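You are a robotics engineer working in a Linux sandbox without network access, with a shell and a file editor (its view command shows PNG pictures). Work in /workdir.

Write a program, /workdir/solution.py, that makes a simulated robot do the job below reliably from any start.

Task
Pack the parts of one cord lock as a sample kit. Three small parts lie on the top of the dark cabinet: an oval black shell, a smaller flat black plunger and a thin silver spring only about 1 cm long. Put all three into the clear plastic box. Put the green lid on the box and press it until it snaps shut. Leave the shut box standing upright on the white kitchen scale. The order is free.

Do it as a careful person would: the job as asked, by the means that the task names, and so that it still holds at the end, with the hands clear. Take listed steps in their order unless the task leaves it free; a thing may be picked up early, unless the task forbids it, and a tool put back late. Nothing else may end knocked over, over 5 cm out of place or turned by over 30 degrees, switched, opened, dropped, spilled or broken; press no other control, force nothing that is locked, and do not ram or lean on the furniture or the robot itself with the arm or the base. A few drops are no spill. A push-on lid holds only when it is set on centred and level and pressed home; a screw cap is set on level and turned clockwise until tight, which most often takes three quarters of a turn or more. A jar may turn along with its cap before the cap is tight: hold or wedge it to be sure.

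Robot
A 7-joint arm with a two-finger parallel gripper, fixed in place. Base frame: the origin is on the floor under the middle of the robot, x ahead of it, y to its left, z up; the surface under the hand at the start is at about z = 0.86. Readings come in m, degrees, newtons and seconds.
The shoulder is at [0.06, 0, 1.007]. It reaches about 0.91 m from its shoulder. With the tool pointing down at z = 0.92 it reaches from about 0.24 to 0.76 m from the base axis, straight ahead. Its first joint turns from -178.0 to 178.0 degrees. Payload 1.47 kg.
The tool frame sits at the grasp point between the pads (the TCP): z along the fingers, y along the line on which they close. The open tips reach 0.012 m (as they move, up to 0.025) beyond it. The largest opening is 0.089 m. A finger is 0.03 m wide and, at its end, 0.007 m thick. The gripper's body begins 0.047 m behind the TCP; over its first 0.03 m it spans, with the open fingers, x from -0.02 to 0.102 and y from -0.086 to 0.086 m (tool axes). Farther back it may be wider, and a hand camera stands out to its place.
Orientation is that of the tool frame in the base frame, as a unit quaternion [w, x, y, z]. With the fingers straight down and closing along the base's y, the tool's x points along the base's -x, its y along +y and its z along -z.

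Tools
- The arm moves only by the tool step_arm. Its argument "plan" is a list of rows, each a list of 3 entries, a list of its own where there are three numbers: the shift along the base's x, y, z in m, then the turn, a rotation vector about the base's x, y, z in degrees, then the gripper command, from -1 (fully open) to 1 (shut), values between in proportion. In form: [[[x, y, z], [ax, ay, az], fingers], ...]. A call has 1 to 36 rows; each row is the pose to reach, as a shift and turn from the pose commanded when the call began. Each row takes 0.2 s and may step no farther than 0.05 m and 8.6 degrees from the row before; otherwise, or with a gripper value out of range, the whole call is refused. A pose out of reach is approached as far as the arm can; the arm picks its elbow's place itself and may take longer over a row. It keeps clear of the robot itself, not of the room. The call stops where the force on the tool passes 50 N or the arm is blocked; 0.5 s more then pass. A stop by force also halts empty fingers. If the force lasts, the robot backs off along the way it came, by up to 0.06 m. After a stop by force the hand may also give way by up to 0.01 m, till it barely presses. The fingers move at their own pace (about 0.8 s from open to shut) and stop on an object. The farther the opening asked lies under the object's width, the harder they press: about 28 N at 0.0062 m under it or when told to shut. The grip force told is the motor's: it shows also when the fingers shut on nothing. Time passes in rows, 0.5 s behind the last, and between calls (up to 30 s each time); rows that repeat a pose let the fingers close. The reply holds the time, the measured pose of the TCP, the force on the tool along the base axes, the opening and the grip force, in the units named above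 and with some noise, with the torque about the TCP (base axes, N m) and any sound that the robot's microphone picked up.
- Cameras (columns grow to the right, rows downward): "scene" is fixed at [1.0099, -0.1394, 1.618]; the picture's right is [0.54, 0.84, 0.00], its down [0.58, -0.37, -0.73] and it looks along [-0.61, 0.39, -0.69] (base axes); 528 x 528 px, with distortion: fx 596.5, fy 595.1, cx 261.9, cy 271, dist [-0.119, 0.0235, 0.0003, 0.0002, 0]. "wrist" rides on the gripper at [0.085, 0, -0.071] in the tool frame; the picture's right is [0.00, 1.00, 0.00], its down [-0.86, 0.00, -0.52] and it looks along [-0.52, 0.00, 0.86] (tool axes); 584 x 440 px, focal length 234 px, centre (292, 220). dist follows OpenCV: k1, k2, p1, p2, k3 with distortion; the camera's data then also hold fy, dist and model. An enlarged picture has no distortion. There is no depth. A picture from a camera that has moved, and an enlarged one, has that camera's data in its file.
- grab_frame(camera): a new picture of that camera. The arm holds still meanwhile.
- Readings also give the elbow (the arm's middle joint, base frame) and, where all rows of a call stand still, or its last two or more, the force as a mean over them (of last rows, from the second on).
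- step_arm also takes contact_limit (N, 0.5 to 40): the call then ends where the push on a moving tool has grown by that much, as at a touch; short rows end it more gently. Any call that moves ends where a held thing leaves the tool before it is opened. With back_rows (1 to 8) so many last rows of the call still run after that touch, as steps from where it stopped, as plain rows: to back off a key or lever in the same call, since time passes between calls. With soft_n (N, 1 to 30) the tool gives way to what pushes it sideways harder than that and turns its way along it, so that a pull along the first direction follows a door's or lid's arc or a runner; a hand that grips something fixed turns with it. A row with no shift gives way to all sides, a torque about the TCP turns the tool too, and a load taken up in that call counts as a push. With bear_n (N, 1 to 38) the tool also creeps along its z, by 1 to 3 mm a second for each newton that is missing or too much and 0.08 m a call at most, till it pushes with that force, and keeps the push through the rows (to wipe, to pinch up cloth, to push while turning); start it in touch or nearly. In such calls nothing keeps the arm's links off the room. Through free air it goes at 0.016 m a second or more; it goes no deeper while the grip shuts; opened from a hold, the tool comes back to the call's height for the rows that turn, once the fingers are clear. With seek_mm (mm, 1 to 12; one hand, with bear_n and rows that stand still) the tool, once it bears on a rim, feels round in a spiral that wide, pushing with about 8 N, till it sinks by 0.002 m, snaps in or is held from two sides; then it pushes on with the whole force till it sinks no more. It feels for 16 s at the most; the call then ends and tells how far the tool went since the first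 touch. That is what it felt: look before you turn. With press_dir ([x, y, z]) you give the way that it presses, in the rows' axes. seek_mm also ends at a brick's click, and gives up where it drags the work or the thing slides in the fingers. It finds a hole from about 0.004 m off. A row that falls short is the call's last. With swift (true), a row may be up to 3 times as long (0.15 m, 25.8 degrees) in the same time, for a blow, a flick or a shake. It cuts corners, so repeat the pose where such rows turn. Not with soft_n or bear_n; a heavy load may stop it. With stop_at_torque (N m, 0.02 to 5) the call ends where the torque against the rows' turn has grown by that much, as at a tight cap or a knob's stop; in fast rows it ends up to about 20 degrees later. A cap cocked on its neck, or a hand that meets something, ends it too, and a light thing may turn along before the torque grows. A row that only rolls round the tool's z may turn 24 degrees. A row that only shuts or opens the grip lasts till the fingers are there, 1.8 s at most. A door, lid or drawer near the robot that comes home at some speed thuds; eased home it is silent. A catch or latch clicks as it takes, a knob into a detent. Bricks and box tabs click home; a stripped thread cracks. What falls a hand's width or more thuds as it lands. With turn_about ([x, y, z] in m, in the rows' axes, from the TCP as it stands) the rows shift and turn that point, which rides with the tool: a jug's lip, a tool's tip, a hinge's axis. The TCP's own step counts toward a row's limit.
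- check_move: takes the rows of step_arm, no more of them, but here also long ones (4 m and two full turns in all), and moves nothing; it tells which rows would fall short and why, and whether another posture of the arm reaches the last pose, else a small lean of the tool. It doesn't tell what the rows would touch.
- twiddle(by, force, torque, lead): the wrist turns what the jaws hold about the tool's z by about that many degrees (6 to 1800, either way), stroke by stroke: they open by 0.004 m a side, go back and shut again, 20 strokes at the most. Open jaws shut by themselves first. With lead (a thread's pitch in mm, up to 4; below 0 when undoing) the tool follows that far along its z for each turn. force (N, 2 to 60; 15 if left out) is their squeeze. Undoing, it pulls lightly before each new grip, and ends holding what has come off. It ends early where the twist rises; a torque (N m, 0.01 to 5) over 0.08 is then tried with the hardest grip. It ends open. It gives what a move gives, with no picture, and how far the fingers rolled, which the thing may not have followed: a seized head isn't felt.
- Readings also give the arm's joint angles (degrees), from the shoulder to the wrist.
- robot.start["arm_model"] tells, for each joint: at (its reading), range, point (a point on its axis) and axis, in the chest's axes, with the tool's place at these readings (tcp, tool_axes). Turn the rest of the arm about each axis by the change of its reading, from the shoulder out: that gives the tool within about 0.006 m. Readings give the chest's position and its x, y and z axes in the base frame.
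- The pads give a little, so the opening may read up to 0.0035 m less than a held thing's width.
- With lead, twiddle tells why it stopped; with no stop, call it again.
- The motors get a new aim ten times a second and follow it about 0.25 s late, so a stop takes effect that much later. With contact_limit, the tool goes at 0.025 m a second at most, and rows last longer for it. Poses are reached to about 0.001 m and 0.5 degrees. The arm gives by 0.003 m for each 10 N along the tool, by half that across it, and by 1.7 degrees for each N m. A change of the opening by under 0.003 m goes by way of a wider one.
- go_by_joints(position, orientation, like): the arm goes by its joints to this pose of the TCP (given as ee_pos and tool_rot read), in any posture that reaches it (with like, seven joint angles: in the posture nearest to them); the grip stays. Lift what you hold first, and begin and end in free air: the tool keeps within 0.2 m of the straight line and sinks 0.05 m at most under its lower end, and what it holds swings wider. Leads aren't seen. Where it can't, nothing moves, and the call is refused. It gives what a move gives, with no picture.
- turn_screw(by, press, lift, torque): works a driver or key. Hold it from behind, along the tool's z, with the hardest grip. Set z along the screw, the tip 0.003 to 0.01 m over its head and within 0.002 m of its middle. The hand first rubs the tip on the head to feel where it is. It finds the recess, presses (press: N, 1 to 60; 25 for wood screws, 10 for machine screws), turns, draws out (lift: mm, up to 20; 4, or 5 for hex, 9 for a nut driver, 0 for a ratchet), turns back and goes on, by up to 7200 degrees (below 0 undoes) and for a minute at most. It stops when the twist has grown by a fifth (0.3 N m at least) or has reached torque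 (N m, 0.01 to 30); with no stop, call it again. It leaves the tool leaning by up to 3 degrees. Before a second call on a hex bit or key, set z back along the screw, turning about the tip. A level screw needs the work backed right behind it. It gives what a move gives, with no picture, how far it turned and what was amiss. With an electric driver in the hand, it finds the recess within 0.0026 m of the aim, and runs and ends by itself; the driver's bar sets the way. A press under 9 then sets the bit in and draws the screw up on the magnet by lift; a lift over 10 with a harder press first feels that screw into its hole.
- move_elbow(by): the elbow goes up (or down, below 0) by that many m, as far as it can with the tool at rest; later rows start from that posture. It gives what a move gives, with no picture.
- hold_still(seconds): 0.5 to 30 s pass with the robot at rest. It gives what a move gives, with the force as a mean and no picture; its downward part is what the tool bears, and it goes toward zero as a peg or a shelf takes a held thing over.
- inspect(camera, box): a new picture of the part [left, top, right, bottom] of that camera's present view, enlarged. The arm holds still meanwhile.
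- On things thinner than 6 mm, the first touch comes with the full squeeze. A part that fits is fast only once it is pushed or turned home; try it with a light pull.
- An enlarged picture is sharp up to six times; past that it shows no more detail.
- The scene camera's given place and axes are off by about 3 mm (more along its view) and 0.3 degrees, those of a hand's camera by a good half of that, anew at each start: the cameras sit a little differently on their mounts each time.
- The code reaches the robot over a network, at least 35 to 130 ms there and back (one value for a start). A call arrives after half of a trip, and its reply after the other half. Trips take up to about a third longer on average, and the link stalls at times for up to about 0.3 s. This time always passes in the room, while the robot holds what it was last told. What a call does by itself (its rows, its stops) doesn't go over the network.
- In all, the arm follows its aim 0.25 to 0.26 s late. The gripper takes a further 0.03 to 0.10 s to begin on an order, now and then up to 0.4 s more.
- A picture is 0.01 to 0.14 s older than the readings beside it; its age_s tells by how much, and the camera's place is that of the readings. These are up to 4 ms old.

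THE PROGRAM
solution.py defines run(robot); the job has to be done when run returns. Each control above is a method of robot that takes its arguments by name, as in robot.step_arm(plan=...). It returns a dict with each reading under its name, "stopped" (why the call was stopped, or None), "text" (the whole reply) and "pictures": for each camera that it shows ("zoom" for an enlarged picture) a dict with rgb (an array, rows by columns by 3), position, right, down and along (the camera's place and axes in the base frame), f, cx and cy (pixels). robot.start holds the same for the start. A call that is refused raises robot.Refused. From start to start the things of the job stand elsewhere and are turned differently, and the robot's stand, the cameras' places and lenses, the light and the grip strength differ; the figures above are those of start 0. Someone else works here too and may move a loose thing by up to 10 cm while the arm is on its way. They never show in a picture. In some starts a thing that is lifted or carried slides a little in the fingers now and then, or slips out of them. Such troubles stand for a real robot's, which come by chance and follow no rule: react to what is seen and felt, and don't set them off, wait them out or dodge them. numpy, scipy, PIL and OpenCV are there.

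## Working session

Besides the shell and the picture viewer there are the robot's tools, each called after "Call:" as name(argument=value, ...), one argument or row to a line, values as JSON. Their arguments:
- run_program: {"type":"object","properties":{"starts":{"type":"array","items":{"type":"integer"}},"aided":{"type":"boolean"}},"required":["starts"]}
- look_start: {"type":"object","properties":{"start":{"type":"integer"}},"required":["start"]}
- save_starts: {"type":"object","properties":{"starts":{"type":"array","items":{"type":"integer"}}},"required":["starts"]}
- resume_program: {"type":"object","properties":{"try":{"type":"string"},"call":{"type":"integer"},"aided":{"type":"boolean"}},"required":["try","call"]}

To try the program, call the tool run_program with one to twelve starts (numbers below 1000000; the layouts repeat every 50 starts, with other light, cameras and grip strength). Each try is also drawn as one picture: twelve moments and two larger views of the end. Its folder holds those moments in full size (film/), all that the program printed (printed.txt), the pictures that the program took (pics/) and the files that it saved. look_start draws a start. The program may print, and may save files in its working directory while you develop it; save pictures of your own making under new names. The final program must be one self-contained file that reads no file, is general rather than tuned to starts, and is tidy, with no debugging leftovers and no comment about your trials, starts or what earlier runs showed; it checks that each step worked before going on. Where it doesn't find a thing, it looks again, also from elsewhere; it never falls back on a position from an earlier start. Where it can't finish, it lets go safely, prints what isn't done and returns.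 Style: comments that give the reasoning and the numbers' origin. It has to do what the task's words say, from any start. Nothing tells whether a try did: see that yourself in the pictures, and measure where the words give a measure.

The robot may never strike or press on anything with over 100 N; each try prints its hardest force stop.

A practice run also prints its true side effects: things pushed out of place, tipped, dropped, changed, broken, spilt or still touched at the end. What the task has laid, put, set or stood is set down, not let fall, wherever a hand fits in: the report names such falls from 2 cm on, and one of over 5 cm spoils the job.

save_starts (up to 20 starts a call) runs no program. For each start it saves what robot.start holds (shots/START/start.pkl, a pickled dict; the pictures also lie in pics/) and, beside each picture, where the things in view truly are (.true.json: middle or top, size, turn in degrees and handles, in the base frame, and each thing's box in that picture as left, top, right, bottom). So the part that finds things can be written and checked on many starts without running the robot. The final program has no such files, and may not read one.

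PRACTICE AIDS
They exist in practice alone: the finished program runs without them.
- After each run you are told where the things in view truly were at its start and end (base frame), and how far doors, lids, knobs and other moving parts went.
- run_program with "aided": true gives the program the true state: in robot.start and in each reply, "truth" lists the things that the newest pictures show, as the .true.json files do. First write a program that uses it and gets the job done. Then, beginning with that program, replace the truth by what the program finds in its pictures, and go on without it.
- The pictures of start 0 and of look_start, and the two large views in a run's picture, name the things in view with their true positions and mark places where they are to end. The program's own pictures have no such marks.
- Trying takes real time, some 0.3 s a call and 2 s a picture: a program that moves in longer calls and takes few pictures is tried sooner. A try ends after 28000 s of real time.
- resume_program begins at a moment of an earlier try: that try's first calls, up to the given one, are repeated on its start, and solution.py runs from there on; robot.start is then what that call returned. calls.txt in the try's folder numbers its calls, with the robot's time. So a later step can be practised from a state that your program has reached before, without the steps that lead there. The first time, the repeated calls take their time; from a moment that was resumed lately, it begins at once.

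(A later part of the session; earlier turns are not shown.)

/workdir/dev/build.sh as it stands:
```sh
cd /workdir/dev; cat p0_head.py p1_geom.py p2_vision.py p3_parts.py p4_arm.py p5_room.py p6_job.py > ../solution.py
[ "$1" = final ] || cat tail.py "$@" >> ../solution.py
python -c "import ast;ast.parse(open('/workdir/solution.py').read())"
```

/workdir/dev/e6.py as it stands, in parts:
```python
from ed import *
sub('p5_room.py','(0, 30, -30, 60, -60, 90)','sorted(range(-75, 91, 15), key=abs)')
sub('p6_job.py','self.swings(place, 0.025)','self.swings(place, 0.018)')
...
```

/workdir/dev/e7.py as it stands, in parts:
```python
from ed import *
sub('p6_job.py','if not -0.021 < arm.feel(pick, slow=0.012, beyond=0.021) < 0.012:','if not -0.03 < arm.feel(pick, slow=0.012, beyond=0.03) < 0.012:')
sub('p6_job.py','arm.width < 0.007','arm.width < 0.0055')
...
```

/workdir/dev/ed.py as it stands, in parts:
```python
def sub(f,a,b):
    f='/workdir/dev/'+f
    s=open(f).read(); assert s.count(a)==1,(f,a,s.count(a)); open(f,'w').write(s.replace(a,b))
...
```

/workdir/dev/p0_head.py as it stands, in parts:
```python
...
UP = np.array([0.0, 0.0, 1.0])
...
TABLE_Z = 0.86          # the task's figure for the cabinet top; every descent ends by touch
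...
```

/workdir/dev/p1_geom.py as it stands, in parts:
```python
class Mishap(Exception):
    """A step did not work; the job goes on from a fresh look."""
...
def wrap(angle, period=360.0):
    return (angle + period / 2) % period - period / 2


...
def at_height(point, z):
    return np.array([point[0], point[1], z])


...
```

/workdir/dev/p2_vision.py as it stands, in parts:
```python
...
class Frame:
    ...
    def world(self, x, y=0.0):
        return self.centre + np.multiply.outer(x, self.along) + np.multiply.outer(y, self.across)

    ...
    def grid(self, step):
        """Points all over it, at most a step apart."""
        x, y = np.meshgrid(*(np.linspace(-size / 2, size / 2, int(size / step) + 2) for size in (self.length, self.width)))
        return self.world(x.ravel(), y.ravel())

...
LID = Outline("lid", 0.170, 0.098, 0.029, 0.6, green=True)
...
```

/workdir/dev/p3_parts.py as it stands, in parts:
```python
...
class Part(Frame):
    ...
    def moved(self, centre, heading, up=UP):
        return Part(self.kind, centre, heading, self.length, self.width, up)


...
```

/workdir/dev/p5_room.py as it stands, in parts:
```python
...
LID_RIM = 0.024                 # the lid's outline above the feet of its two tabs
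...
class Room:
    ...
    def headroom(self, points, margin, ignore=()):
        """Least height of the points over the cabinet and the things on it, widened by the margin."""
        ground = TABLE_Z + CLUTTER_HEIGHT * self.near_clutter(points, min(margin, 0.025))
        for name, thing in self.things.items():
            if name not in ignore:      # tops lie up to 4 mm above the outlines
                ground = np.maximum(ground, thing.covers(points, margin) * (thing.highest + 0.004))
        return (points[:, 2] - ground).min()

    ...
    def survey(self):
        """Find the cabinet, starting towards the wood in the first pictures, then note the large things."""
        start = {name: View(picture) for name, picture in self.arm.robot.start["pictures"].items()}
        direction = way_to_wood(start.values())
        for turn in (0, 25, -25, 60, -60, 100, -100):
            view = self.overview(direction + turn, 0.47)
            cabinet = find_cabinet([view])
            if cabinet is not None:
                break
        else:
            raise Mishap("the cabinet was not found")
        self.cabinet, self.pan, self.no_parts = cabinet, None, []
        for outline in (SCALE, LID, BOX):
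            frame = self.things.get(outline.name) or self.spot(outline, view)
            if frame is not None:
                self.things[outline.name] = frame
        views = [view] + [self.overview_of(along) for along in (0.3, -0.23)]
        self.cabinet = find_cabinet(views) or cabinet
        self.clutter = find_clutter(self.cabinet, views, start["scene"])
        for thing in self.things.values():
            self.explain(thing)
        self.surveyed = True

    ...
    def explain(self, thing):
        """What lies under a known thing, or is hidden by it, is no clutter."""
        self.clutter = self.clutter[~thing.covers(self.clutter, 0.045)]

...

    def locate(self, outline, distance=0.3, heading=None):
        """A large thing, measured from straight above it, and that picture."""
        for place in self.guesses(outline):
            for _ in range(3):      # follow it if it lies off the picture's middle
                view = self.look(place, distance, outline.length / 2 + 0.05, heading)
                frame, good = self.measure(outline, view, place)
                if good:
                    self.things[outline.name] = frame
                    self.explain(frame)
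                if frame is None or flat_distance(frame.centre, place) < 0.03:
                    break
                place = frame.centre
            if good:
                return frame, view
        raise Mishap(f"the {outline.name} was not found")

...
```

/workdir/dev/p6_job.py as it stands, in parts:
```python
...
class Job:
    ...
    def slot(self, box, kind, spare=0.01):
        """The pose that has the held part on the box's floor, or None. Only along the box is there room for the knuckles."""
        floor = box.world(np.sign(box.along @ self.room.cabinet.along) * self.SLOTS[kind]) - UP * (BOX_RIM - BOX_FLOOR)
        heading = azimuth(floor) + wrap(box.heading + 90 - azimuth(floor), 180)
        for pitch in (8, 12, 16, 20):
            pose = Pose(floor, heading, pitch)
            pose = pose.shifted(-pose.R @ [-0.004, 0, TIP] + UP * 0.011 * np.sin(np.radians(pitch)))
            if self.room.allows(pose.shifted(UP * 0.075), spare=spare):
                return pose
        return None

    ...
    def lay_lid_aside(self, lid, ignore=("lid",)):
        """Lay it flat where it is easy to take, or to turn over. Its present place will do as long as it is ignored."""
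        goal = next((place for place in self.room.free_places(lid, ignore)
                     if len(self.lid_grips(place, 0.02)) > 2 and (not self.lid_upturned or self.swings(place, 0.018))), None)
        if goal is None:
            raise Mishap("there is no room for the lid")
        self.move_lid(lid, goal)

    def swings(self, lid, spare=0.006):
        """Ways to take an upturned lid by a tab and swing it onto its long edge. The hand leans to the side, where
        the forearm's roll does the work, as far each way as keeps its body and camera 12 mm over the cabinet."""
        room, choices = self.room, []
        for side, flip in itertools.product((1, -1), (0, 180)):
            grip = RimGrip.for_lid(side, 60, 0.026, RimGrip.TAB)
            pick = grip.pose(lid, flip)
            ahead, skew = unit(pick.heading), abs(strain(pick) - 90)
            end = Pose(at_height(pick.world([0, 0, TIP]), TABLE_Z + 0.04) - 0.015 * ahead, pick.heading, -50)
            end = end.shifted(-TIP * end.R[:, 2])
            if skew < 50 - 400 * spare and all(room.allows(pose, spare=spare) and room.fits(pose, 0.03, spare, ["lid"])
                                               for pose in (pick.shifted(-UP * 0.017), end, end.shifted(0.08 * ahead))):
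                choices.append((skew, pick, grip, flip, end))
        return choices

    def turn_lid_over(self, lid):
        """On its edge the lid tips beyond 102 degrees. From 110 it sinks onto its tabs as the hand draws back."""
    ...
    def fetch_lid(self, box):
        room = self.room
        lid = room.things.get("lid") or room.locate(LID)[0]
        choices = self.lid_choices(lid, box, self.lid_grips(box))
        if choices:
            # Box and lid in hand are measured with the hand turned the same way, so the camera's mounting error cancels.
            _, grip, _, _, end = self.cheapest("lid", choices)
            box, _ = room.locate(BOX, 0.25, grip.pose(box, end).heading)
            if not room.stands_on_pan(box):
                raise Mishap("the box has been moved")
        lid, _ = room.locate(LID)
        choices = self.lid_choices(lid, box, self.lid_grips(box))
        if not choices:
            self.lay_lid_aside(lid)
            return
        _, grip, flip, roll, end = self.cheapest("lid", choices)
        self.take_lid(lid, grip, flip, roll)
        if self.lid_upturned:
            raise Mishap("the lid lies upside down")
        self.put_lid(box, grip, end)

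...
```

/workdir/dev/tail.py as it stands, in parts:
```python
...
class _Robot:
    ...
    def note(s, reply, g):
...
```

```bash
cd /workdir/dev && cat p0_head.py p1_geom.py p4_arm.py p3_parts.py
```

```text
import collections
import contextlib
import itertools

import cv2
import numpy as np
from scipy import fft, ndimage, optimize, spatial
from scipy.spatial.transform import Rotation

# ------------------------------------------------------------------ robot and things
UP = np.array([0.0, 0.0, 1.0])
SHOULDER = np.array([0.06, 0.0, 1.007])
TABLE_Z = 0.86          # the task's figure for the cabinet top; every descent ends by touch
FULL_OPEN = 0.0885      # opening at gripper command -1
TIP = 0.025             # reach of the tips beyond the TCP at openings under 0.035
CAMERA = np.array([0.085, 0.0, -0.071])     # wrist camera in the tool frame
CAMERA_LEAN = 31.2      # it looks this many degrees towards the fingers


class Mishap(Exception):
    """A step did not work; the job goes on from a fresh look."""


# ------------------------------------------------------------------ geometry
def wrap(angle, period=360.0):
    return (angle + period / 2) % period - period / 2


def unit(heading):
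    return np.array([np.cos(np.radians(heading)), np.sin(np.radians(heading)), 0.0])


def heading_of(vector):
    return float(np.degrees(np.arctan2(vector[1], vector[0])))


def azimuth(point):
    return heading_of(point - SHOULDER)


def at_height(point, z):
    return np.array([point[0], point[1], z])


def flat_distance(a, b):
    return float(np.hypot(a[0] - b[0], a[1] - b[1]))


class Pose:
    """A tool pose. With the fingers down, heading is the way to the camera (the tool's x);
    pitch then swings the fingers towards the camera's side, roll towards the tool's y."""

    def __init__(self, p, heading, pitch=0.0, roll=0.0):
        self.p, self.heading, self.pitch, self.roll = np.array(p, float), heading, pitch, roll
        down = np.column_stack([unit(heading), unit(heading - 90), -UP])
        self.R = down @ Rotation.from_euler("YX", [pitch, -roll], degrees=True).as_matrix()

    @staticmethod
    def from_reading(reply):
        w, x, y, z = reply["tool_rot"]
        matrix = np.diag([1, -1, -1]) @ Rotation.from_quat([x, y, z, w]).as_matrix()
        yaw, pitch, roll = Rotation.from_matrix(matrix).as_euler("ZYX", degrees=True)
        return Pose(reply["ee_pos"], -yaw, pitch, -roll)

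    def at(self, p):
        return Pose(p, self.heading, self.pitch, self.roll)

    def shifted(self, shift):
        return self.at(self.p + shift)

    def blend(self, other, f):
        return Pose(self.p + f * (other.p - self.p), self.heading + f * (other.heading - self.heading),
                    self.pitch + f * (other.pitch - self.pitch), self.roll + f * (other.roll - self.roll))

    def turn_to(self, other):
        return Rotation.from_matrix(other.R @ self.R.T).as_rotvec(degrees=True)

    def world(self, points):
        return self.p + np.asarray(points) @ self.R.T

    def local(self, points):
        return (np.asarray(points) - self.p) @ self.R


class View:
    """One picture with its camera."""

    def __init__(self, picture):
        self.rgb = np.ascontiguousarray(picture["rgb"])
        self.height, self.width = self.rgb.shape[:2]
        self.position = np.array(picture["position"], float)
        self.axes = np.array([picture["right"], picture["down"], picture["along"]], float)
        self.f, self.fy = picture["f"], picture.get("fy", picture["f"])
        self.cx, self.cy = picture["cx"], picture["cy"]
        self.dist = picture.get("dist")

    def project(self, points):
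        """Pixel of each point; far outside the picture for points behind the camera."""
        q = (np.asarray(points) - self.position) @ self.axes.T
        depth = np.maximum(q[..., 2], 1e-3)
        x, y = q[..., 0] / depth, q[..., 1] / depth
        if self.dist is not None:
            k1, k2, p1, p2, k3 = self.dist
            r2 = np.minimum(x * x + y * y, 1.0)     # the polynomial folds back outside the field of view
            k = 1 + r2 * (k1 + r2 * (k2 + r2 * k3))
            x, y = (x * k + 2 * p1 * x * y + p2 * (r2 + 2 * x * x),
                    y * k + 2 * p2 * x * y + p1 * (r2 + 2 * y * y))
        return self.f * x + self.cx, self.fy * y + self.cy

    def sample(self, points, step=0.0):
        """Colours at the points, smoothed for a grid of that step, and which points are in the picture."""
        u, v = self.project(points)
        rgb = self.rgb.astype("f4")
        pixels = step * self.f / np.linalg.norm(points.reshape(-1, 3).mean(axis=0) - self.position)
        if pixels > 1.2:
            rgb = cv2.GaussianBlur(rgb, (0, 0), 0.4 * pixels)
        flat = [np.clip(c, -9, 9999).reshape(len(c), -1).astype("f4") for c in (u, v)]
        colours = cv2.remap(rgb, *flat, cv2.INTER_LINEAR, borderMode=cv2.BORDER_REPLICATE)
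        return colours.reshape(points.shape), (u > 0) & (u < self.width - 1) & (v > 0) & (v < self.height - 1)


# ------------------------------------------------------------------ the arm
def facing(heading, point):
    """The same heading, counted from straight outwards, so that turns never cross the wrist's stop."""
    return azimuth(point) + wrap(heading - azimuth(point))


def in_reach(pose, spare=0.01):
    """By the arm model, the wrist's hinge lies 0.247 m behind the TCP and 0.076 m off the tool's axis,
    and the arm spans 0.649 m to it. Nearer than 0.19 m the arm meets itself."""
    offset = pose.world([0, 0, -0.247]) - SHOULDER
    along = offset @ pose.R[:, 2]
    aside = np.sqrt(max(offset @ offset - along ** 2, 0.0))
    return np.hypot(along, aside - 0.076) < 0.649 - spare and np.hypot(*offset[:2]) > 0.19


def hull(opening):
    """Points on the hand in the tool frame, as slices (x from, x to, half width, z) measured in pictures of it."""
    half = opening / 2
    slices = [(-0.015, 0.015, half + 0.007, TIP), (-0.016, 0.016, half + 0.015, 0.016),        # fingers
              (-0.016, 0.016, half + 0.017, -0.015), (-0.014, 0.014, half + 0.035, -0.032),
              (-0.008, 0.008, min(half + 0.051, 0.087), -0.043),                                # knuckles
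              (-0.023, 0.03, 0.053, -0.047), (-0.057, 0.035, 0.053, -0.082),                    # body
              (0.075, 0.112, 0.015, -0.064), (0.04, 0.112, 0.015, -0.095),                      # camera
              (-0.057, 0.055, 0.06, -0.16), (-0.055, 0.055, 0.055, -0.3)]                       # wrist
    return np.array([(x, y, z) for back, front, side, z in slices
                     for x in np.linspace(back, front, 4) for y in np.linspace(-side, side, 5)])


def steps(start, poses, stride, turn=8.0):
    """Rows from start through the poses, none longer than stride metres or turn degrees."""
    rows = []
    for pose in poses:
        angle = abs(pose.heading - start.heading) + np.hypot(pose.pitch - start.pitch, pose.roll - start.roll)
        count = int(max(np.linalg.norm(pose.p - start.p) / stride, angle / turn) - 1e-6) + 1
        rows += [start.blend(pose, (k + 1) / count) for k in range(count)]
        start = pose
    return rows


class Arm:
    """`pose` is the pose last commanded, from which all rows count; `measured` lies within 1.5 mm of it."""

    def __init__(self, robot):
        self.robot = robot
        self.opening = FULL_OPEN        # as commanded; `width` is what the fingers read
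        self.snapped = False
        self.read(robot.start)
        self.pose = self.measured

    def read(self, reply):
        pose = Pose.from_reading(reply)
        self.joints, self.width = np.array(reply["joint angles"]), reply["grip_width"]
        middle = azimuth(pose.p) - self.joints[6]       # tells which way the wrist is wound
        self.measured = Pose(pose.p, middle + wrap(pose.heading - middle), pose.pitch, pose.roll)
        self.snapped |= "snap" in str(reply.get("heard"))

    def run(self, rows, **options):
        """Follow the rows. True if they ended at a touch; any other stop is a mishap."""
        fingers = float(np.clip(1 - 2 * self.opening / FULL_OPEN, -1, 1))
        size = 36 if abs(rows[-1].heading - self.pose.heading) < 120 else 20    # under half a turn a call
        for first in range(0, len(rows), size):
            part, start = rows[first:first + size], self.pose
            plan = [[(row.p - start.p).tolist(), start.turn_to(row).tolist(), fingers] for row in part]
            try:
                reply = self.robot.step_arm(plan=plan, **options)
            except self.robot.Refused as refusal:
                raise Mishap(f"a move was refused ({refusal})") from refusal
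            self.read(reply)
            self.pose, stopped = part[-1], reply["stopped"]
            if stopped and "as much as was asked" in stopped:       # the command stays on the rows' line
                self.pose = min(steps(start, part, 0.0002), key=lambda row: np.linalg.norm(row.p - self.measured.p))
                return True
            if stopped:
                self.pose = self.measured
                raise Mishap(f"the arm {stopped.split(';')[0]}")
        # Small errors are mostly the joints' sticking and differ with each move; large ones are real.
        error = self.measured.p - self.pose.p
        if np.linalg.norm(error) > 0.004 or np.linalg.norm(self.pose.turn_to(self.measured)) > 1.5:
            self.pose = self.measured
        else:
            self.pose = self.pose.shifted(0.2 * error)
        return False

    def move(self, poses, stride=0.04):
        rows = steps(self.pose, poses, stride)
        self.run(rows + rows[-1:] * 2)

    def rise(self, height):
        self.move([self.pose.shifted(UP * height)], 0.01)

    def grip(self, opening):
        self.opening = opening
        self.run([self.pose] * 3)

    def feel(self, goal, slow=0.008, beyond=0.005, force=1.5):
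        """Go down to the goal until something is touched: at 25 mm/s, and from `slow` above it at 5 mm/s,
        at which the arm's lag of 0.25 s adds only about 2 N. Returns how far above the goal that was."""
        near = goal.shifted(UP * min(slow, self.pose.p[2] - goal.p[2]))
        rows = steps(self.pose, [near], 0.005) + steps(near, [goal.shifted(-UP * beyond)], 0.001)
        return self.measured.p[2] - goal.p[2] if self.run(rows, contact_limit=force) else -np.inf

    def by_joints(self, pose, like):
        x, y, z, w = Rotation.from_matrix(pose.R).as_quat().tolist()
        with contextlib.suppress(self.robot.Refused):       # then nothing has moved
            self.read(self.robot.go_by_joints(position=pose.p.tolist(), orientation=[w, x, y, z], like=list(like)))
        self.pose = self.measured

    def mend_elbow(self):
        """Stretched right out (23 degrees in the arm model), the elbow may come back bent the wrong way and meet
        its stop. Bending it over again swings the tool outwards by 20 mm at most. A low elbow is raised."""
        if self.joints[3] < 23:
            self.by_joints(self.measured, self.joints + (23 - self.joints[3]) * np.array([0, -1, 0, 2, 0, -1, 0]))
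        with contextlib.suppress(self.robot.Refused):
            self.read(self.robot.move_elbow(by=0.2))
        self.pose = self.measured

    def picture(self):
        return View(self.robot.grab_frame(camera="wrist")["pictures"]["wrist"])

    def close_up(self, point, radius):
        """Enlarged picture of a level patch, kept above row 238, where the fingertips come in."""
        x, y, z = (self.pose.local([point + radius * unit(h) for h in range(0, 360, 30)]) - CAMERA).T
        sine, cosine = np.sin(np.radians(CAMERA_LEAN)), np.cos(np.radians(CAMERA_LEAN))
        pixels = (292, 220) + 234 * (np.array([y, -x * cosine - z * sine]) / (z * cosine - x * sine)).T
        shape = np.array([584 / 440, 1])
        half = shape * np.clip(max(np.ptp(pixels, axis=0) / 2 / shape), 37, 118)     # 37: six times enlarged
        middle = np.clip((pixels.min(axis=0) + pixels.max(axis=0)) / 2, half, (584, 238) - half)
        box = [int(edge) for edge in (*(middle - half), *(middle + half))]
        return View(self.robot.inspect(camera="wrist", box=box)["pictures"]["zoom"])


# ------------------------------------------------------------------ seeing the small parts
PARTS = ("spring", "shell", "plunger")


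class Part(Frame):
    def __init__(self, kind, *frame):
        super().__init__(*frame)
        self.kind = kind
        self.double = self.length > 0.027 or self.width > 0.02      # shell and plunger lie against each other

    def moved(self, centre, heading, up=UP):
        return Part(self.kind, centre, heading, self.length, self.width, up)


def find_parts(view, around, half, on_wood):
    """Small sharp things on a plain ground in the plane through `around`. All three are greyer
    than the wood, which their shadows are not; on a light ground the black ones are far darker."""
    plan = Plan(view, around, half, 0.0005)
    tone = cv2.GaussianBlur(tones(plan.rgb), (0, 0), 1.0)
    light, red = tone.mean(axis=-1), cv2.GaussianBlur(tone[..., 0] - tone[..., 2], (0, 0), 0.7)
    sharpness = np.hypot(*np.gradient(light)) / 0.5     # per mm: 0.02 on wood, over 0.2 on a part

    def ground(channel):        # the median over 40 mm, twice the largest part
        coarse = cv2.resize(channel, None, fx=0.2, fy=0.2, interpolation=cv2.INTER_AREA)
        return cv2.resize(ndimage.median_filter(coarse, 17), channel.shape[::-1])

    def solid(mask):
        return ndimage.binary_fill_holes(ndimage.binary_closing(mask, iterations=2))

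    contrast, dark = ground(red) - red, ground(light) - light
    if not on_wood:
        # Through the plastic the spring is only 0.12 greyer than the ground. So are highlights, but they are light.
        contrast = np.maximum(0.35 * dark, 3.5 * contrast * (ndimage.minimum_filter(dark, 3) > -0.03))
    # Cutting at half the local peak keeps grey streaks of the grain from joining a part.
    odd = solid(contrast > np.clip(0.5 * ndimage.maximum_filter(contrast, 41), 0.1, 0.17))
    if not on_wood:     # a moat round what is black sets off a spring that touches it
        black = ndimage.binary_opening(solid(dark > 0.5), iterations=3)
        odd &= black | ~ndimage.binary_dilation(black, iterations=3)
    labels, _ = ndimage.label(ndimage.binary_opening(odd))
    parts = []
    for label, (rows, columns) in enumerate(ndimage.find_objects(labels), 1):
        if min(rows.start, columns.start) < 14:
            continue
        window = np.s_[rows.start - 14:rows.stop + 14, columns.start - 14:columns.stop + 14]
        blob = labels[window] == label
        if not 60 < blob.sum() < 2100 or not plan.seen[window].all():       # 15 to 525 square mm
            continue
        distance = ndimage.distance_transform_edt(~blob)
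        ring = (distance > 3) & (distance < 14)
        ring_red, ring_light = red[window][ring], light[window][ring]
        mixed = (abs(ring_red - np.median(ring_red)) > 0.13) | (abs(ring_light - np.median(ring_light)) > 0.6)
        if mixed.mean() > 0.25 or np.percentile(sharpness[window][blob], 85) < (0.1 if on_wood else 0.04):
            continue        # a corner of something large, or a soft stain
        cells = np.argwhere(blob)[:, ::-1]
        axes = np.linalg.eigh(np.cov(cells.T))[1]
        width, length = (np.ptp(cells @ axes, axis=0) + 1) * plan.step
        column, row = cells.mean(axis=0) + (columns.start - 14, rows.start - 14)
        # Shell 22 x 15 mm, plunger 16 x 12 mm (4 mm on edge), spring 12 x 3 mm; blur adds about 1 mm.
        shade = np.median(ring_light) - light[window][blob].mean()
        kind = "shell" if length > 0.0205 else "plunger" if width > 0.0062 or (length > 0.0153 and shade > -0.2) else "spring"
        part = Part(kind, plan.place(column, row), heading_of(axes[:, 1]), length, width)
        if 0.008 < length < 0.041 and width < 0.031 and (not part.double or shade > (0.0 if on_wood else 0.5)):
            parts.append(part)
    return parts


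def has_coils(view, part):
    """In a close picture the brightness along a spring ripples by 10 %, along a gleaming edge by 1 %."""
    x, y = np.meshgrid(np.arange(-0.005, 0.005, 0.0002), np.arange(-0.001, 0.0011, 0.0002))
    line = tones(view.sample(part.world(x, y))[0]).mean(axis=(0, 2))
    return np.std(ndimage.gaussian_filter1d(line, 0.8) - ndimage.gaussian_filter1d(line, 4)) > 0.035
```

```bash
cd /workdir/dev && cat p2_vision.py; cat tail.py; cat ed.py; cat ev.sh
```

```text
class Plan:
    """A square of a level plane, redrawn from a picture as if seen from straight above.
    Columns run along the base's x, rows along its y."""

    def __init__(self, view, centre, half, step):
        self.view, self.centre, self.step = view, np.array(centre, float), step
        self.middle = int(half / step)
        rows, columns = np.mgrid[:2 * self.middle + 1, :2 * self.middle + 1]
        self.points = self.place(columns, rows)
        self.rgb, self.seen = view.sample(self.points, step)

    def place(self, column, row):
        offset = np.stack([column - self.middle, row - self.middle, np.zeros_like(row)], axis=-1)
        return self.centre + offset * self.step


class Frame:
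    """The top of a thing; its own x runs along its length. It lies level unless `up` tells otherwise."""

    def __init__(self, centre, heading, length=0.0, width=0.0, up=UP):
        self.centre, self.heading, self.length, self.width = np.array(centre, float), heading, length, width
        along = unit(heading) - UP * (unit(heading) @ up) / up[2]
        self.up, self.along = up, along / np.linalg.norm(along)
        self.across = np.cross(up, self.along)
        self.tilt = float(np.degrees(np.arccos(min(up[2], 1.0))))
        self.highest = self.centre[2] + (abs(self.along[2]) * length + abs(self.across[2]) * width) / 2

    def world(self, x, y=0.0):
        return self.centre + np.multiply.outer(x, self.along) + np.multiply.outer(y, self.across)

    def local(self, points):
        """Along and across, as seen from above."""
        offset = np.asarray(points) - self.centre
        return offset @ unit(self.heading), offset @ unit(self.heading + 90)

    def moved(self, centre, heading, up=UP):
        return Frame(centre, heading, self.length, self.width, up)

    def raised(self, height):
        return self.moved(self.centre + UP * height, self.heading)

    def grid(self, step):
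        """Points all over it, at most a step apart."""
        x, y = np.meshgrid(*(np.linspace(-size / 2, size / 2, int(size / step) + 2) for size in (self.length, self.width)))
        return self.world(x.ravel(), y.ravel())

    def beyond(self, points):
        """How far the points lie outside it, as seen from above."""
        x, y = self.local(points)
        return np.maximum(abs(x) - self.length / 2, abs(y) - self.width / 2)

    def covers(self, points, margin=0.0):
        return self.beyond(points) < margin


# ------------------------------------------------------------------ seeing the large things
def tones(rgb):
    """Log colours: their differences do not depend on exposure or colour cast. The offset tames dark grain."""
    return np.log(rgb + 12.0)


def greenness(rgb):
    tone = tones(rgb)
    return tone[..., 1] - np.maximum(tone[..., 0], tone[..., 2])


def is_wood(rgb):
    """Dark and reddish. The pink floor is as red but far lighter, walls are grey, beige in shade is yellower."""
    red, green, blue = np.moveaxis(rgb, -1, 0)
    steps_down = -np.diff(tones(rgb))       # red to green, green to blue
    return ((red > 1.22 * green) & (red > 1.3 * blue) & (red > 22) & (red + green + blue < 250)
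            & (steps_down[..., 0] > 1.1 * steps_down[..., 1]))


def best_fit(plan, layers, headings, allowed=True):
    """Slide and turn a shape over a plan. Each layer is a field with the shape's points and their weights,
    as complex numbers; the weights turn `order` times as fast as the shape. Returns score, place and heading."""
    cells = len(plan.seen)
    size = [fft.next_fast_len(cells + int(abs(layers[0][1]).max() / plan.step) + 1)] * 2      # nothing wraps round
    spectra = [fft.fft2(layer[0].astype("c8"), size) for layer in layers]
    best = 0.0, plan.centre, 0.0
    for heading in headings:
        turn, product = np.exp(1j * np.radians(heading)), 0.0
        for spectrum, (_, points, weights, order) in zip(spectra, layers):
            places, kernel = np.round(points * turn / plan.step), np.zeros(size, "c8")
            np.add.at(kernel, (places.imag.astype(int), places.real.astype(int)), weights * turn ** order)
            product += spectrum * fft.fft2(kernel).conj()
        score = allowed * fft.ifft2(product).real[:cells, :cells]
        if score.max() > best[0]:
            best = float(score.max()), plan.points.reshape(-1, 3)[score.argmax()], heading
    return best


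class Outline:
    """The top edge of a thing: a rounded rectangle, as points with outward normals (complex numbers)."""

    def __init__(self, name, length, width, corner, share, green=False):
        self.name, self.length, self.width, self.green = name, length, width, green
        self.share = share      # this much of it must fit in a close picture
        a, b = length / 2 - corner, width / 2 - corner
        hubs = [complex(a, b), complex(-a, b), complex(-a, -b), complex(a, -b)]
        points, normals, weights = [], [], []
        for k, hub in enumerate(hubs):
            arc = np.exp(0.5j * np.pi * (k + np.linspace(0, 1, 8)))
            side = np.linspace(hub, hubs[(k + 1) % 4], int(abs(hub - hubs[(k + 1) % 4]) / 0.004))[1:-1]
            points += [*(hub + corner * arc), *(side + corner * arc[-1])]
            normals += [*arc, *np.full(len(side), arc[-1])]
            # Each corner and each side counts an eighth, or any two long lines would pass for the thing.
            weights += [*np.full(8, 1 / 64), *np.full(len(side), 1 / 8 / len(side))]
        self.points, self.normals, self.weights = np.array(points), np.array(normals), np.array(weights)

    def match(self, view, around, half, allowed=None):
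        """Best place in a square of the plane through `around`, and the share of the outline that has
        an edge along it there. Edges count by direction alone, since the clear box is lighter than
        the wood but darker than the scale."""
        plan = Plan(view, around, half + self.length / 2, 0.0025)
        tone = cv2.GaussianBlur(tones(plan.rgb), (0, 0), 1.0)
        slope = np.gradient(tone, axis=1) + 1j * np.gradient(tone, axis=0)
        power = (abs(slope) ** 2).sum(-1)
        field = (slope ** 2).sum(-1) / (power + 0.012 ** 2)     # squaring drops the sign; under 0.012 a cell is grain
        if self is BOX:     # clear plastic never makes as hard an edge as the white scale does
            field /= 1 + (ndimage.maximum_filter(power, 5) / 0.8 ** 2) ** 2
        green = greenness(plan.rgb)
        field *= ndimage.binary_erosion(plan.seen & (self.green | (green < 0.2)), iterations=3)
        wanted = plan.seen if allowed is None else plan.seen & allowed(plan.points)
        if self is not SCALE:       # the lid may lie on the scale
            wanted = wanted & ((cv2.blur(green, (20, 20)) > 0.1) == self.green)
        score, centre, heading = best_fit(plan, [(field, self.points, self.normals ** 2 * self.weights, 2)],
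                                          range(0, 180, 3), wanted)
        return score, Frame(centre, heading, self.length, self.width)

    def refine(self, view, frame, tilting=False):
        """Fit the outline to the outermost sharp edge near it. Its apparent size gives its height, and
        its apparent shape its tilt. Returns the share of it that fits within 1 mm, and the better frame."""
        share = 0.0
        for window in (0.02, 0.015, 0.01) * tilting + (0.006, 0.004, 0.002):
            offsets = np.arange(window, -window, -0.0002)
            strip = self.points[:, None, None] + self.normals[:, None, None] * (
                offsets[:, None] + 1j * np.linspace(-0.0015, 0.0015, 5))
            rgb, seen = view.sample(frame.world(strip.real, strip.imag))
            rgb = rgb.mean(axis=2)
            profile = np.clip(greenness(rgb), 0, 0.25)[..., None] if self.green else tones(rgb)
            slope = np.linalg.norm(ndimage.gaussian_filter1d(profile, 2.5, axis=1, order=1), axis=-1) / 0.2
            peaks = (slope == ndimage.maximum_filter1d(slope, 15, axis=1)) & (slope > 0.04)    # per mm
            peaks[:, [0, -1]] = False
            found = peaks.any(axis=1) & seen.all(axis=(1, 2)) & (self.green | (greenness(rgb).min(axis=1) < 0.2))
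            if found.mean() < 0.25:
                return 0.0, frame
            edge = offsets[peaks.argmax(axis=1)][found]
            # How far each point seems to move outwards for a small shift and turn of the thing.
            points = frame.world(self.points.real, self.points.imag)[found]
            normals = frame.world(self.normals.real, self.normals.imag)[found] - frame.centre
            rays = points - view.position
            pull = normals - np.outer((normals * rays).sum(axis=1) / (rays @ frame.up), frame.up)
            model = np.hstack([pull, np.cross(points - frame.centre, pull) * (tilting, tilting, 1)])
            fit = optimize.least_squares(lambda q: model @ q - edge, np.zeros(6), lambda q: model, x_scale="jac",
                                         loss="cauchy", f_scale=max(window / 12, 0.0005))
            share = self.weights[found] @ (abs(fit.fun) < 0.001)
            turn = Rotation.from_rotvec(fit.x[3:] * (tilting, tilting, 1))
            if turn.apply(frame.up)[2] < 0.5 or np.linalg.norm(fit.x[:3]) > 0.1:
                return 0.0, frame
            frame = frame.moved(frame.centre + fit.x[:3], heading_of(turn.apply(frame.along)), turn.apply(frame.up))
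        return share, frame


BOX = Outline("box", 0.162, 0.090, 0.025, 0.75)
LID = Outline("lid", 0.170, 0.098, 0.029, 0.6, green=True)
SCALE = Outline("scale", 0.220, 0.170, 0.018, 0.5)       # the box hides part of its edge


def way_to_wood(views):
    """The direction from the shoulder to the largest patch of wood within reach at the cabinet's height."""
    plans = [Plan(view, at_height(SHOULDER, TABLE_Z), 0.85, 0.005) for view in views]
    labels, count = ndimage.label(ndimage.binary_opening(
        np.any([is_wood(plan.rgb) & plan.seen for plan in plans], axis=0), iterations=4))
    if not count:
        return 0.0
    return azimuth(plans[0].points[labels == np.bincount(labels[labels > 0]).argmax()].mean(axis=0))


def find_cabinet(views, length=0.92, width=0.52):
    """The cabinet's top, with `across` pointing at the wall behind it, or None: the rectangle that holds most
    wood, and along which that most often meets something lighter in a sharp edge. Glare has no such edge."""
    wood, edges = False, 0.0
    for view in views:
        plan = Plan(view, at_height(SHOULDER, TABLE_Z), 1.27, 0.005)
        shown = ndimage.binary_opening(is_wood(plan.rgb) & plan.seen, iterations=2)
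        light = cv2.GaussianBlur(tones(plan.rgb).mean(axis=-1), (0, 0), 1.0)
        slope = np.gradient(light, axis=1) + 1j * np.gradient(light, axis=0)
        slope *= ndimage.binary_dilation(shown, iterations=5) & ndimage.binary_erosion(plan.seen, iterations=3)
        wood, edges = wood | shown, edges + slope * abs(slope) / (abs(slope) ** 2 + 0.12 ** 2) / len(views)
    sides = [(normal, normal * (out / 2 + 1j * along))
             for normal, out, size in ((1, length, width), (-1, length, width), (1j, width, length), (-1j, width, length))
             for along in np.arange(-size / 2, size / 2, plan.step)]
    normals, border = np.array(sides).T
    inside = Frame(np.zeros(3), 0.0, length - 0.02, width - 0.02).grid(0.02) @ (1, 1j, 0)
    # A metre of edge counts 1, and a top full of wood 4.
    layers = [(edges, border, normals * plan.step, 1), (wood, inside, 4 / len(inside), 0)]
    rough = best_fit(plan, layers, range(0, 180, 2))[2]
    score, centre, heading = best_fit(plan, layers, rough + np.arange(-2, 2.1, 0.25))
    if score < 2.0:
        return None
    return Frame(centre, heading + 180 * (unit(heading + 90) @ (centre - SHOULDER) < 0), length, width)


def find_clutter(cabinet, overviews, scene):
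    """Points of the cabinet's top where something stands: no picture shows wood there.
    Glare, and the stretched image of a tall thing, lie elsewhere in each."""
    points = cabinet.world(*np.meshgrid(*(np.arange(0.015 - size / 2, size / 2 - 0.012, 0.005)
                                          for size in (cabinet.length, cabinet.width))))
    wood, shown = np.zeros((2, *points.shape[:2]), bool)
    for view in [*overviews, scene]:
        rgb, seen = view.sample(points, 0.005)
        wood |= seen & is_wood(rgb)
        if view is not scene:
            shown |= seen & (view.project(points)[1] < 255)       # the open fingers begin at this row
    return points[ndimage.binary_opening(shown & ~wood, np.ones((6, 6)))]       # 30 mm: larger than the parts


# ================= dev logging (not part of the final program)
import functools, traceback, time
_T = {}; _LOG = open('log.txt', 'w'); _N = {'box': 'spare lidded box', 'lid': 'lid', 'scale': 'kitchen scale', 'shell': 'cord lock shell', 'plunger': 'cord lock plunger', 'spring': 'small spring'}
_S = {'t': 0, 'n': 0}
def _log(*a):
    print(f"[{_S['n']:3d} {_S['t']:5.1f}]", *a, file=_LOG, flush=True)
def _v(p): return '(' + ','.join(f'{x:.4f}' for x in p) + ')'
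def _p(p): return f'{_v(p.p)} h{p.heading:.1f} p{p.pitch:.1f} r{p.roll:.1f}'
def _err(name, f):
    t = _T.get(_N[name])
    if f is None or not t or 'centre' not in t: return ''
    d = (f.centre - t['centre']) * 1000
    return f" err along {d @ f.along:.1f} across {d @ f.across:.1f} yaw {wrap(f.heading - t['yaw'], 90):.1f} tilt {t.get('tilt')} z {t['foot_top_z']}"
def _f(f): return 'None' if f is None else f'{_v(f.centre)} h{f.heading:.1f} {f.length*1000:.1f}x{f.width*1000:.1f}'
def _wrap(owner, name, after=None, before=None):
    g = globals() if owner is None else None
    fn = g[name] if g else getattr(owner, name)
    def w(*a, **k):
        if before: before(*a, **k)
        r = fn(*a, **k)
        if after: after(r, *a, **k)
        return r
    if g: g[name] = w
    else: setattr(owner, name, w)
class _Robot:
    def __init__(s, r): s.r = r; s.start = r.start; s.Refused = r.Refused; s.note(r.start, None)
    def __getattr__(s, n):
        def f(**k):
            o = getattr(s.r, n)(**k); _S['n'] += 1; s.note(o, k.get('plan') and k['plan'][-1][2]); return o
        return f
    def note(s, reply, g):
        _S['t'] = reply.get('time', _S['t'])
        if g is not None: _S['g'] = g
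        for t in reply.get('truth') or []:
            o = _T.get(t['name']); _T[t['name']] = t
            if o and 'centre' in t and t['name'] != _N.get(_S.get('held')) and np.linalg.norm(np.array(o['centre']) - t['centre']) > 0.012:
                _log('  TRUTH moved', t['name'], o['centre'], '->', t['centre'], t.get('yaw'), t.get('tilt'))
        x = reply.get('stopped')
        if x and 'as much as was asked' not in x: _log('  STOP', x[:300])
        if reply.get('heard'): _log('  HEARD', reply['heard'])
_wrap(Arm, 'feel', lambda r, a, goal, **k: _log(f'  feel {r*1000:.1f} xy err {flat_distance(goal.p, a.measured.p)*1000:.1f} at', _p(a.measured), 'w', a.width))
_wrap(Arm, 'mend_elbow', lambda r, a: _log('  mended', a.joints.round()), lambda a: _log('MENDING', a.joints.round()))
_wrap(Room, 'unwind', lambda r, s: _log('  unwound', s.arm.joints.round()), lambda s: _log('UNWIND', s.arm.joints.round()))
_wrap(Arm, 'read', lambda r, a, reply: (reply['joint angles'][3] < 32 or abs(reply['joint angles'][2]) > 90) and _log('  JOINTS', reply['joint angles']))
_wrap(Arm, 'grip', lambda r, a, o: _log(f'  grip {o:.4f} -> {a.width}'))
_wrap(Job, 'packing_place', lambda r, j, b, p: _log('  place', 'stay' if r is b else _f(r), r and round(j.room.elbow_room(r), 3)))
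_wrap(Room, 'approach', lambda r, a, goal, *w, **k: np.linalg.norm(goal.p - a.arm.measured.p) > 0.009 and _log('  travel off', _p(goal), _p(a.arm.measured)))
_wrap(Outline, 'match', lambda r, o, *a, **k: _log(f'  match {o.name} {r[0]:.2f}', _f(r[1])))
_wrap(Outline, 'refine', lambda r, o, *a: _log(f'  refine {o.name} {r[0]:.2f}', _f(r[1]), _err(o.name, r[1])))
_wrap(None, 'find_cabinet', lambda r, v: _log('cabinet', _f(r)))
_wrap(Room, 'parts_on_cabinet', lambda r, *a, **k: _log('  parts', *[f'[{p.kind} {_f(p)}{_err(p.kind, p)[:36]}]' for p in r]))
_wrap(Job, 'contents', lambda r, *a: _log('contents', r))
_wrap(Job, 'straddle', before=lambda j, p, pose, o: _log('  part_grip', _p(pose), f'open {o:.3f} skew {wrap(pose.heading - p.heading, 180):.0f}'))
for _n in ('move_box', 'pack', 'slide_out', 'fetch_lid', 'lay_lid_aside', 'put_lid', 'push_lid', 'press_lid', 'move_lid', 'let_go'):
    _wrap(Job, _n, before=lambda *a, _n=_n, **k: _log(_n.upper(), getattr(a[-1], 'kind', '')))
def _rel():
    L, B = _T.get('lid'), _T.get('spare lidded box')
    if L and B and 'centre' in L:
        d = (np.array(L['centre']) - B['centre']) * 1000
        _log(f"  lid-box u {d @ unit(L['yaw']):.1f} v {d @ unit(L['yaw'] + 90):.1f} z {d[2]:.0f} tilt {L['tilt']} yaw {wrap(L['yaw'] - B['yaw'], 180)}")
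_wrap(Job, 'push_lid', lambda *a: _rel(), lambda *a: _rel())
_wrap(Mishap, '__init__', before=lambda s, m: _log('MISHAP', m))
_wrap(Room, 'take', lambda r, s, n, *a: _S.update(held=n))
_wrap(Room, 'leave', lambda r, s: _S.update(held=None))
def print(*a, **k):
    import builtins
    if 'file' in k: builtins.print(*a, **k)
    else:
        _log('PRINT', *a) if not a[0].startswith('Going') else None
        if not a[0].startswith('Going'): builtins.print(*a)
def _clut(r, s):
    x, y = s.cabinet.local(s.clutter); lab = np.round(x / 0.05) * 100 + np.round(y / 0.05)
    _log('clutter', round(s.cabinet.length, 2), len(x), sorted({(round(a / 0.05) * 5, round(b / 0.05) * 5) for a, b in zip(x, y)}))
_wrap(Room, 'survey', _clut)
_wrap(Room, 'check_unmoved', before=lambda s, o, v: _log('  CHECK', o.name))
_run = run
def run(robot):
    t0 = time.time()
    try: _run(_Robot(robot))
    except Exception:
        _log(traceback.format_exc()); raise
    _log('END real', round(time.time() - t0))
def sub(f,a,b):
    f='/workdir/dev/'+f
    s=open(f).read(); assert s.count(a)==1,(f,a,s.count(a)); open(f,'w').write(s.replace(a,b))
def between(f,a,b,new):
    f='/workdir/dev/'+f
    s=open(f).read(); i=s.index(a); j=s.index(b,i) if b else len(s); open(f,'w').write(s[:i]+new+s[j:])
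# usage: ev.sh RUNPREFIX [n]: one line per event
for d in /workdir/runs/$1_start*; do echo "== $(basename $d) $(tail -2 $d/log.txt | tr '\n' ' ' | sed 's/\[[^]]*\]//g' | cut -c1-60)"; grep "MISHAP\|UNWIND\|MENDING\|LANDED\|Error\|LAY_LID\|SLIDE_OUT\|MOVE_BOX\|PUT_LID\|TURN_OVER" $d/log.txt | grep -v "hold the load\|row 0:" | sed 's/the arm stopped in//; s/MISHAP/!/; s/LANDED \([a-z]*\) \[[^]]*\] yaw [^ ]*/v\1/; s/from pan //; s/the inner finger did not come down on the lid/inner/; s/the fingers do not hold the/nohold/; s/LAY_LID_ASIDE/ASIDE/; s/TURN_OVER.*/TURN/; s/the held thing left the tool/slip/; s/  */ /g; s/^\[ *\([0-9]*\)[^]]*\]/\1/' | awk '{k=$0; sub(/^[0-9]*/,"",k); if(k!=p && k!=pp) printf "%s; ", $0; else n++; pp=p; p=k} END{if(n) printf "(+%d repeats)", n; print ""}' | cut -c1-${2:-700}; done
```

```bash
cd /workdir/dev && rm -rf bak3 && mkdir bak3 && cp p*.py tail.py bak3/ && python - <<'E'
from ed import *
sub('p6_job.py','''            lid, _ = room.locate(LID)
            if lid.highest > TABLE_Z + LID_RIM + 0.01 or (self.lid_upturned and not self.swings(lid)):
                self.lay_lid_aside(lid)
            elif self.lid_upturned:
                self.turn_lid_over(lid)
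            else:
''','''            lid, _ = room.locate(LID)
            level = lid.moved(at_height(lid.centre, TABLE_Z + LID_RIM), lid.heading)    # upturned tabs mislead the fit
            if self.lid_upturned and self.swings(level):
                self.turn_lid_over(level)
            elif self.lid_upturned or lid.highest > TABLE_Z + LID_RIM + 0.01:
                self.lay_lid_aside(lid)
            else:
''')
sub('p6_job.py','''        room, choices = self.room, []
        for side, flip in itertools.product((1, -1), (0, 180)):
''','''        room, choices = self.room, []
        if room.headroom(lid.grid(0.03), 0.02, ["lid"]) < 0.01:      # it must lie on bare wood, off the scale
            return choices
        for side, flip in itertools.product((1, -1), (0, 180)):
''')
sub('p6_job.py','''box.world(np.sign(box.along @ self.room.cabinet.along) * self.SLOTS[kind]) - UP''','''box.world(self.SLOTS[kind]) - UP''')
sub('p5_room.py','''                if good:
                    self.things[outline.name] = frame
                    self.explain(frame)
''','''                if good:
                    frame = self.note(outline, frame)
                    self.explain(frame)
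''')
sub('p5_room.py','''                self.things[outline.name] = frame
                raise Mishap(f"the {outline.name} has been moved")
''','''                self.note(outline, frame)
                raise Mishap(f"the {outline.name} has been moved")
''')
sub('p5_room.py','''    def locate(self, outline, distance=0.3, heading=None):
''','''    def note(self, outline, frame):
        """An outline looks the same after half a turn; of the two headings the one nearer the last is kept."""
        last = self.things.get(outline.name, frame).heading
        self.things[outline.name] = frame.moved(frame.centre, last + wrap(frame.heading - last, 180), frame.up)
        return self.things[outline.name]

    def locate(self, outline, distance=0.3, heading=None):
''')
E
grep -n "heading" p6_job.py | grep -n "box.heading\|lid.heading\|held.heading\|thing.heading\|pan.heading"; cat x_flip.py x_upturn.py; cat t_swing.py
```

```text
1:26:        heading = facing(thing.heading + turn, thing.centre)
5:106:        options = [Frame(pan.world(x, y) + UP * BOX_RIM, pan.heading + turn, BOX.length, BOX.width)
9:234:        heading = azimuth(floor) + wrap(box.heading + 90 - azimuth(floor), 180)
15:401:        turned = Pose(seat.p, arm.measured.heading + wrap(box.heading - held.heading, 180))
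16:403:        inward = grip.side * unit(box.heading + end - 90)
17:417:        room.things["lid"] = held.moved(box.centre + UP * LID_SEAT, box.heading)
20:489:            level = lid.moved(at_height(lid.centre, TABLE_Z + LID_RIM), lid.heading)    # upturned tabs mislead the fit

# ---- dev: film the turn-over
_wrap(Job, 'turn_lid_over', before=lambda j, l: (_log('TURN_OVER', _f(l)), _S.update(film=j)))
def _snap(r, a, *k, **kw):
    if _S.get('film'):
        a.robot.inspect(camera='scene', box=_box(a)); t = _T.get('lid'); _log('  lid', t['centre'], t['yaw'], t['tilt'], a.joints.round())
def _box(a):
    u, v = View(a.robot.start['pictures']['scene']).project(a.pose.p); u, v = np.clip([u, v], 90, 438)
    return [int(u - 90), int(v - 90), int(u + 90), int(v + 90)]
for _n in ('feel', 'move', 'grip'): _wrap(Arm, _n, _snap)
_wrap(Job, 'turn_lid_over', lambda *a: _S.update(film=None))
_wrap(Job, 'let_go', before=lambda *a: _S.update(film=None))

# ---- dev: turn the lid upside down on purpose, lay it somewhere, then let the job go on
import random
_U = dict(stage=0)
_wrap(Job, 'take_lid', lambda r, j, *a: _U['stage'] == 0 and setattr(j, 'lid_upturned', True))
_fetch = Job.fetch_lid
def _sab(j, box):
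    room = j.room
    if _U['stage'] == 0:
        lid = room.locate(LID)[0]; j.lid_upturned = True
        try:
            if not j.swings(lid): j.lay_lid_aside(lid)
            else: j.turn_lid_over(lid); _U['stage'] = 1
        finally: j.lid_upturned = j.lid_loose = False
    elif _U['stage'] == 1:
        lid = room.locate(LID)[0]
        if _T['lid']['tilt'] < 150: _U['stage'] = 0; _log('MISHAP sabotage failed'); return
        while True:
            g = lid.moved(at_height(room.pan.world(random.uniform(-.3, .3), random.uniform(-.3, .03)), .884), random.uniform(0, 180)); p = g.grid(.02)
            if room.cabinet.covers(p, -.01).all() and not room.things['scale'].covers(p, .015).any() and not room.near_clutter(p, .05).any() and len(j.lid_grips(g, .01)) > 0: break
        _U['stage'] = 2
        try: j.move_lid(lid, g)
        finally: j.lid_upturned = False; _log('LANDED sabotaged')
    else: _fetch(j, box)
Job.fetch_lid = _sab
from t_lay import *
import random
random.seed(1); n_ok=n_move=n_no=0
for n in range(40):
    job=mk(n)
    if job is None: continue
    r=job.room
    for k in PARTS: r.things.pop(k,None)
    r.things['box']=job.box_goal(); job.lid_upturned=True; D=[]; job.move_lid=lambda lid,goal: D.append(flat_distance(lid.centre,goal.centre)); res=''
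    for k in range(6):
        while True:
            c=r.pan.world(random.uniform(-.3,.3),random.uniform(-.3,.03)); lid=Frame(at_height(c,.884),random.uniform(0,180),.17,.098)
            p=lid.grid(.02)
            if r.cabinet.covers(p).all() and not r.things['scale'].covers(p).any() and flat_distance(c,SHOULDER)<.75: break
        r.things['lid']=lid
        if job.swings(lid): res+='o'; continue
        try: job.lay_lid_aside(lid); res+='m'
        except Mishap: res+='X'
    print(n,res,round(max(D+[0]),2),end='; ',flush=True)
```

```bash
cd /workdir/dev && bash build.sh x_flip.py x_upturn.py
```

```text
(no output)
```

Call:
run_program(
  starts=[21],
  aided=true,
)

```text
start 21: the program ran to its end; ended at 658 s after 306 calls; force stops 0; side effects: none; picture: runs/068_start21/film.png
truly, at the start (base frame, m): cord lock shell middle [0.383, 0.202, 0.863], turned -9.0 degrees; spare lidded box middle [0.639, 0.448, 0.89], turned -111.0 degrees; cord lock plunger middle [0.318, 0.161, 0.862], turned -49.0 degrees; kitchen scale pan top [0.32, 0.551, 0.878], turned 0.0 degrees; kitchen scale middle [0.32, 0.533, 0.869], turned 0.0 degrees; kitchen scale tare button middle [0.375, 0.447, 0.879], slid to -0.0 (shut 0.0, open 0.002)
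truly, at the end (base frame, m): cord lock shell middle [0.275, 0.558, 0.885], turned 59.0 degrees; spare lidded box middle [0.324, 0.539, 0.908], turned -180.0 degrees; kitchen scale pan top [0.32, 0.551, 0.878], turned 0.0 degrees; lid middle [0.323, 0.54, 0.939], turned -180.0 degrees; kitchen scale middle [0.32, 0.533, 0.869], turned 0.0 degrees; kitchen scale tare button middle [0.375, 0.447, 0.879], slid to -0.0 (shut 0.0, open 0.002)
truly, parts that move: kitchen scale tare button slides from 0 (shut) to 2 (open) mm: -0 at the start, -0 to -0 on the way, -0 at the end; middle cabinet drawer slides from 0 (shut) to 320 (open) mm: 0 at the start, 0 to 0 on the way, 0 at the end; left cabinet drawer slides from 0 (shut) to 320 (open) mm: 0 at the start, 0 to 0 on the way, 0 at the end; right cabinet drawer slides from 0 (shut) to 320 (open) mm: 0 at the start, 0 to 0 on the way, 0 at the end
Done: the three parts are in the shut box, which stands on the scale.
```

```bash
cd /workdir/dev && bash ev.sh 068 900; bash build.sh
```

```text
== 068_start21  PRINT Done: the three parts are in the shut box, which stan
21 MOVE_BOX ; 85 ! row 1: slip; 105 ASIDE ; 121 TURN; 121 UNWIND [ 40. -29. -2. 126. -1. 71. 2.]; 160 ! row 10: slip; 160 LANDED sabotaged; 180 ! the lid lies upside down; 187 TURN; 187 UNWIND [ 30. -25. 9. 126. 5. 68. -4.]; 228 PUT_LID ; 244 ! the lid did not snap; 248 ASIDE ; 253 ! nohold lid; 273 ! row 17: slip; 291 PUT_LID ; (+5 repeats)
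```

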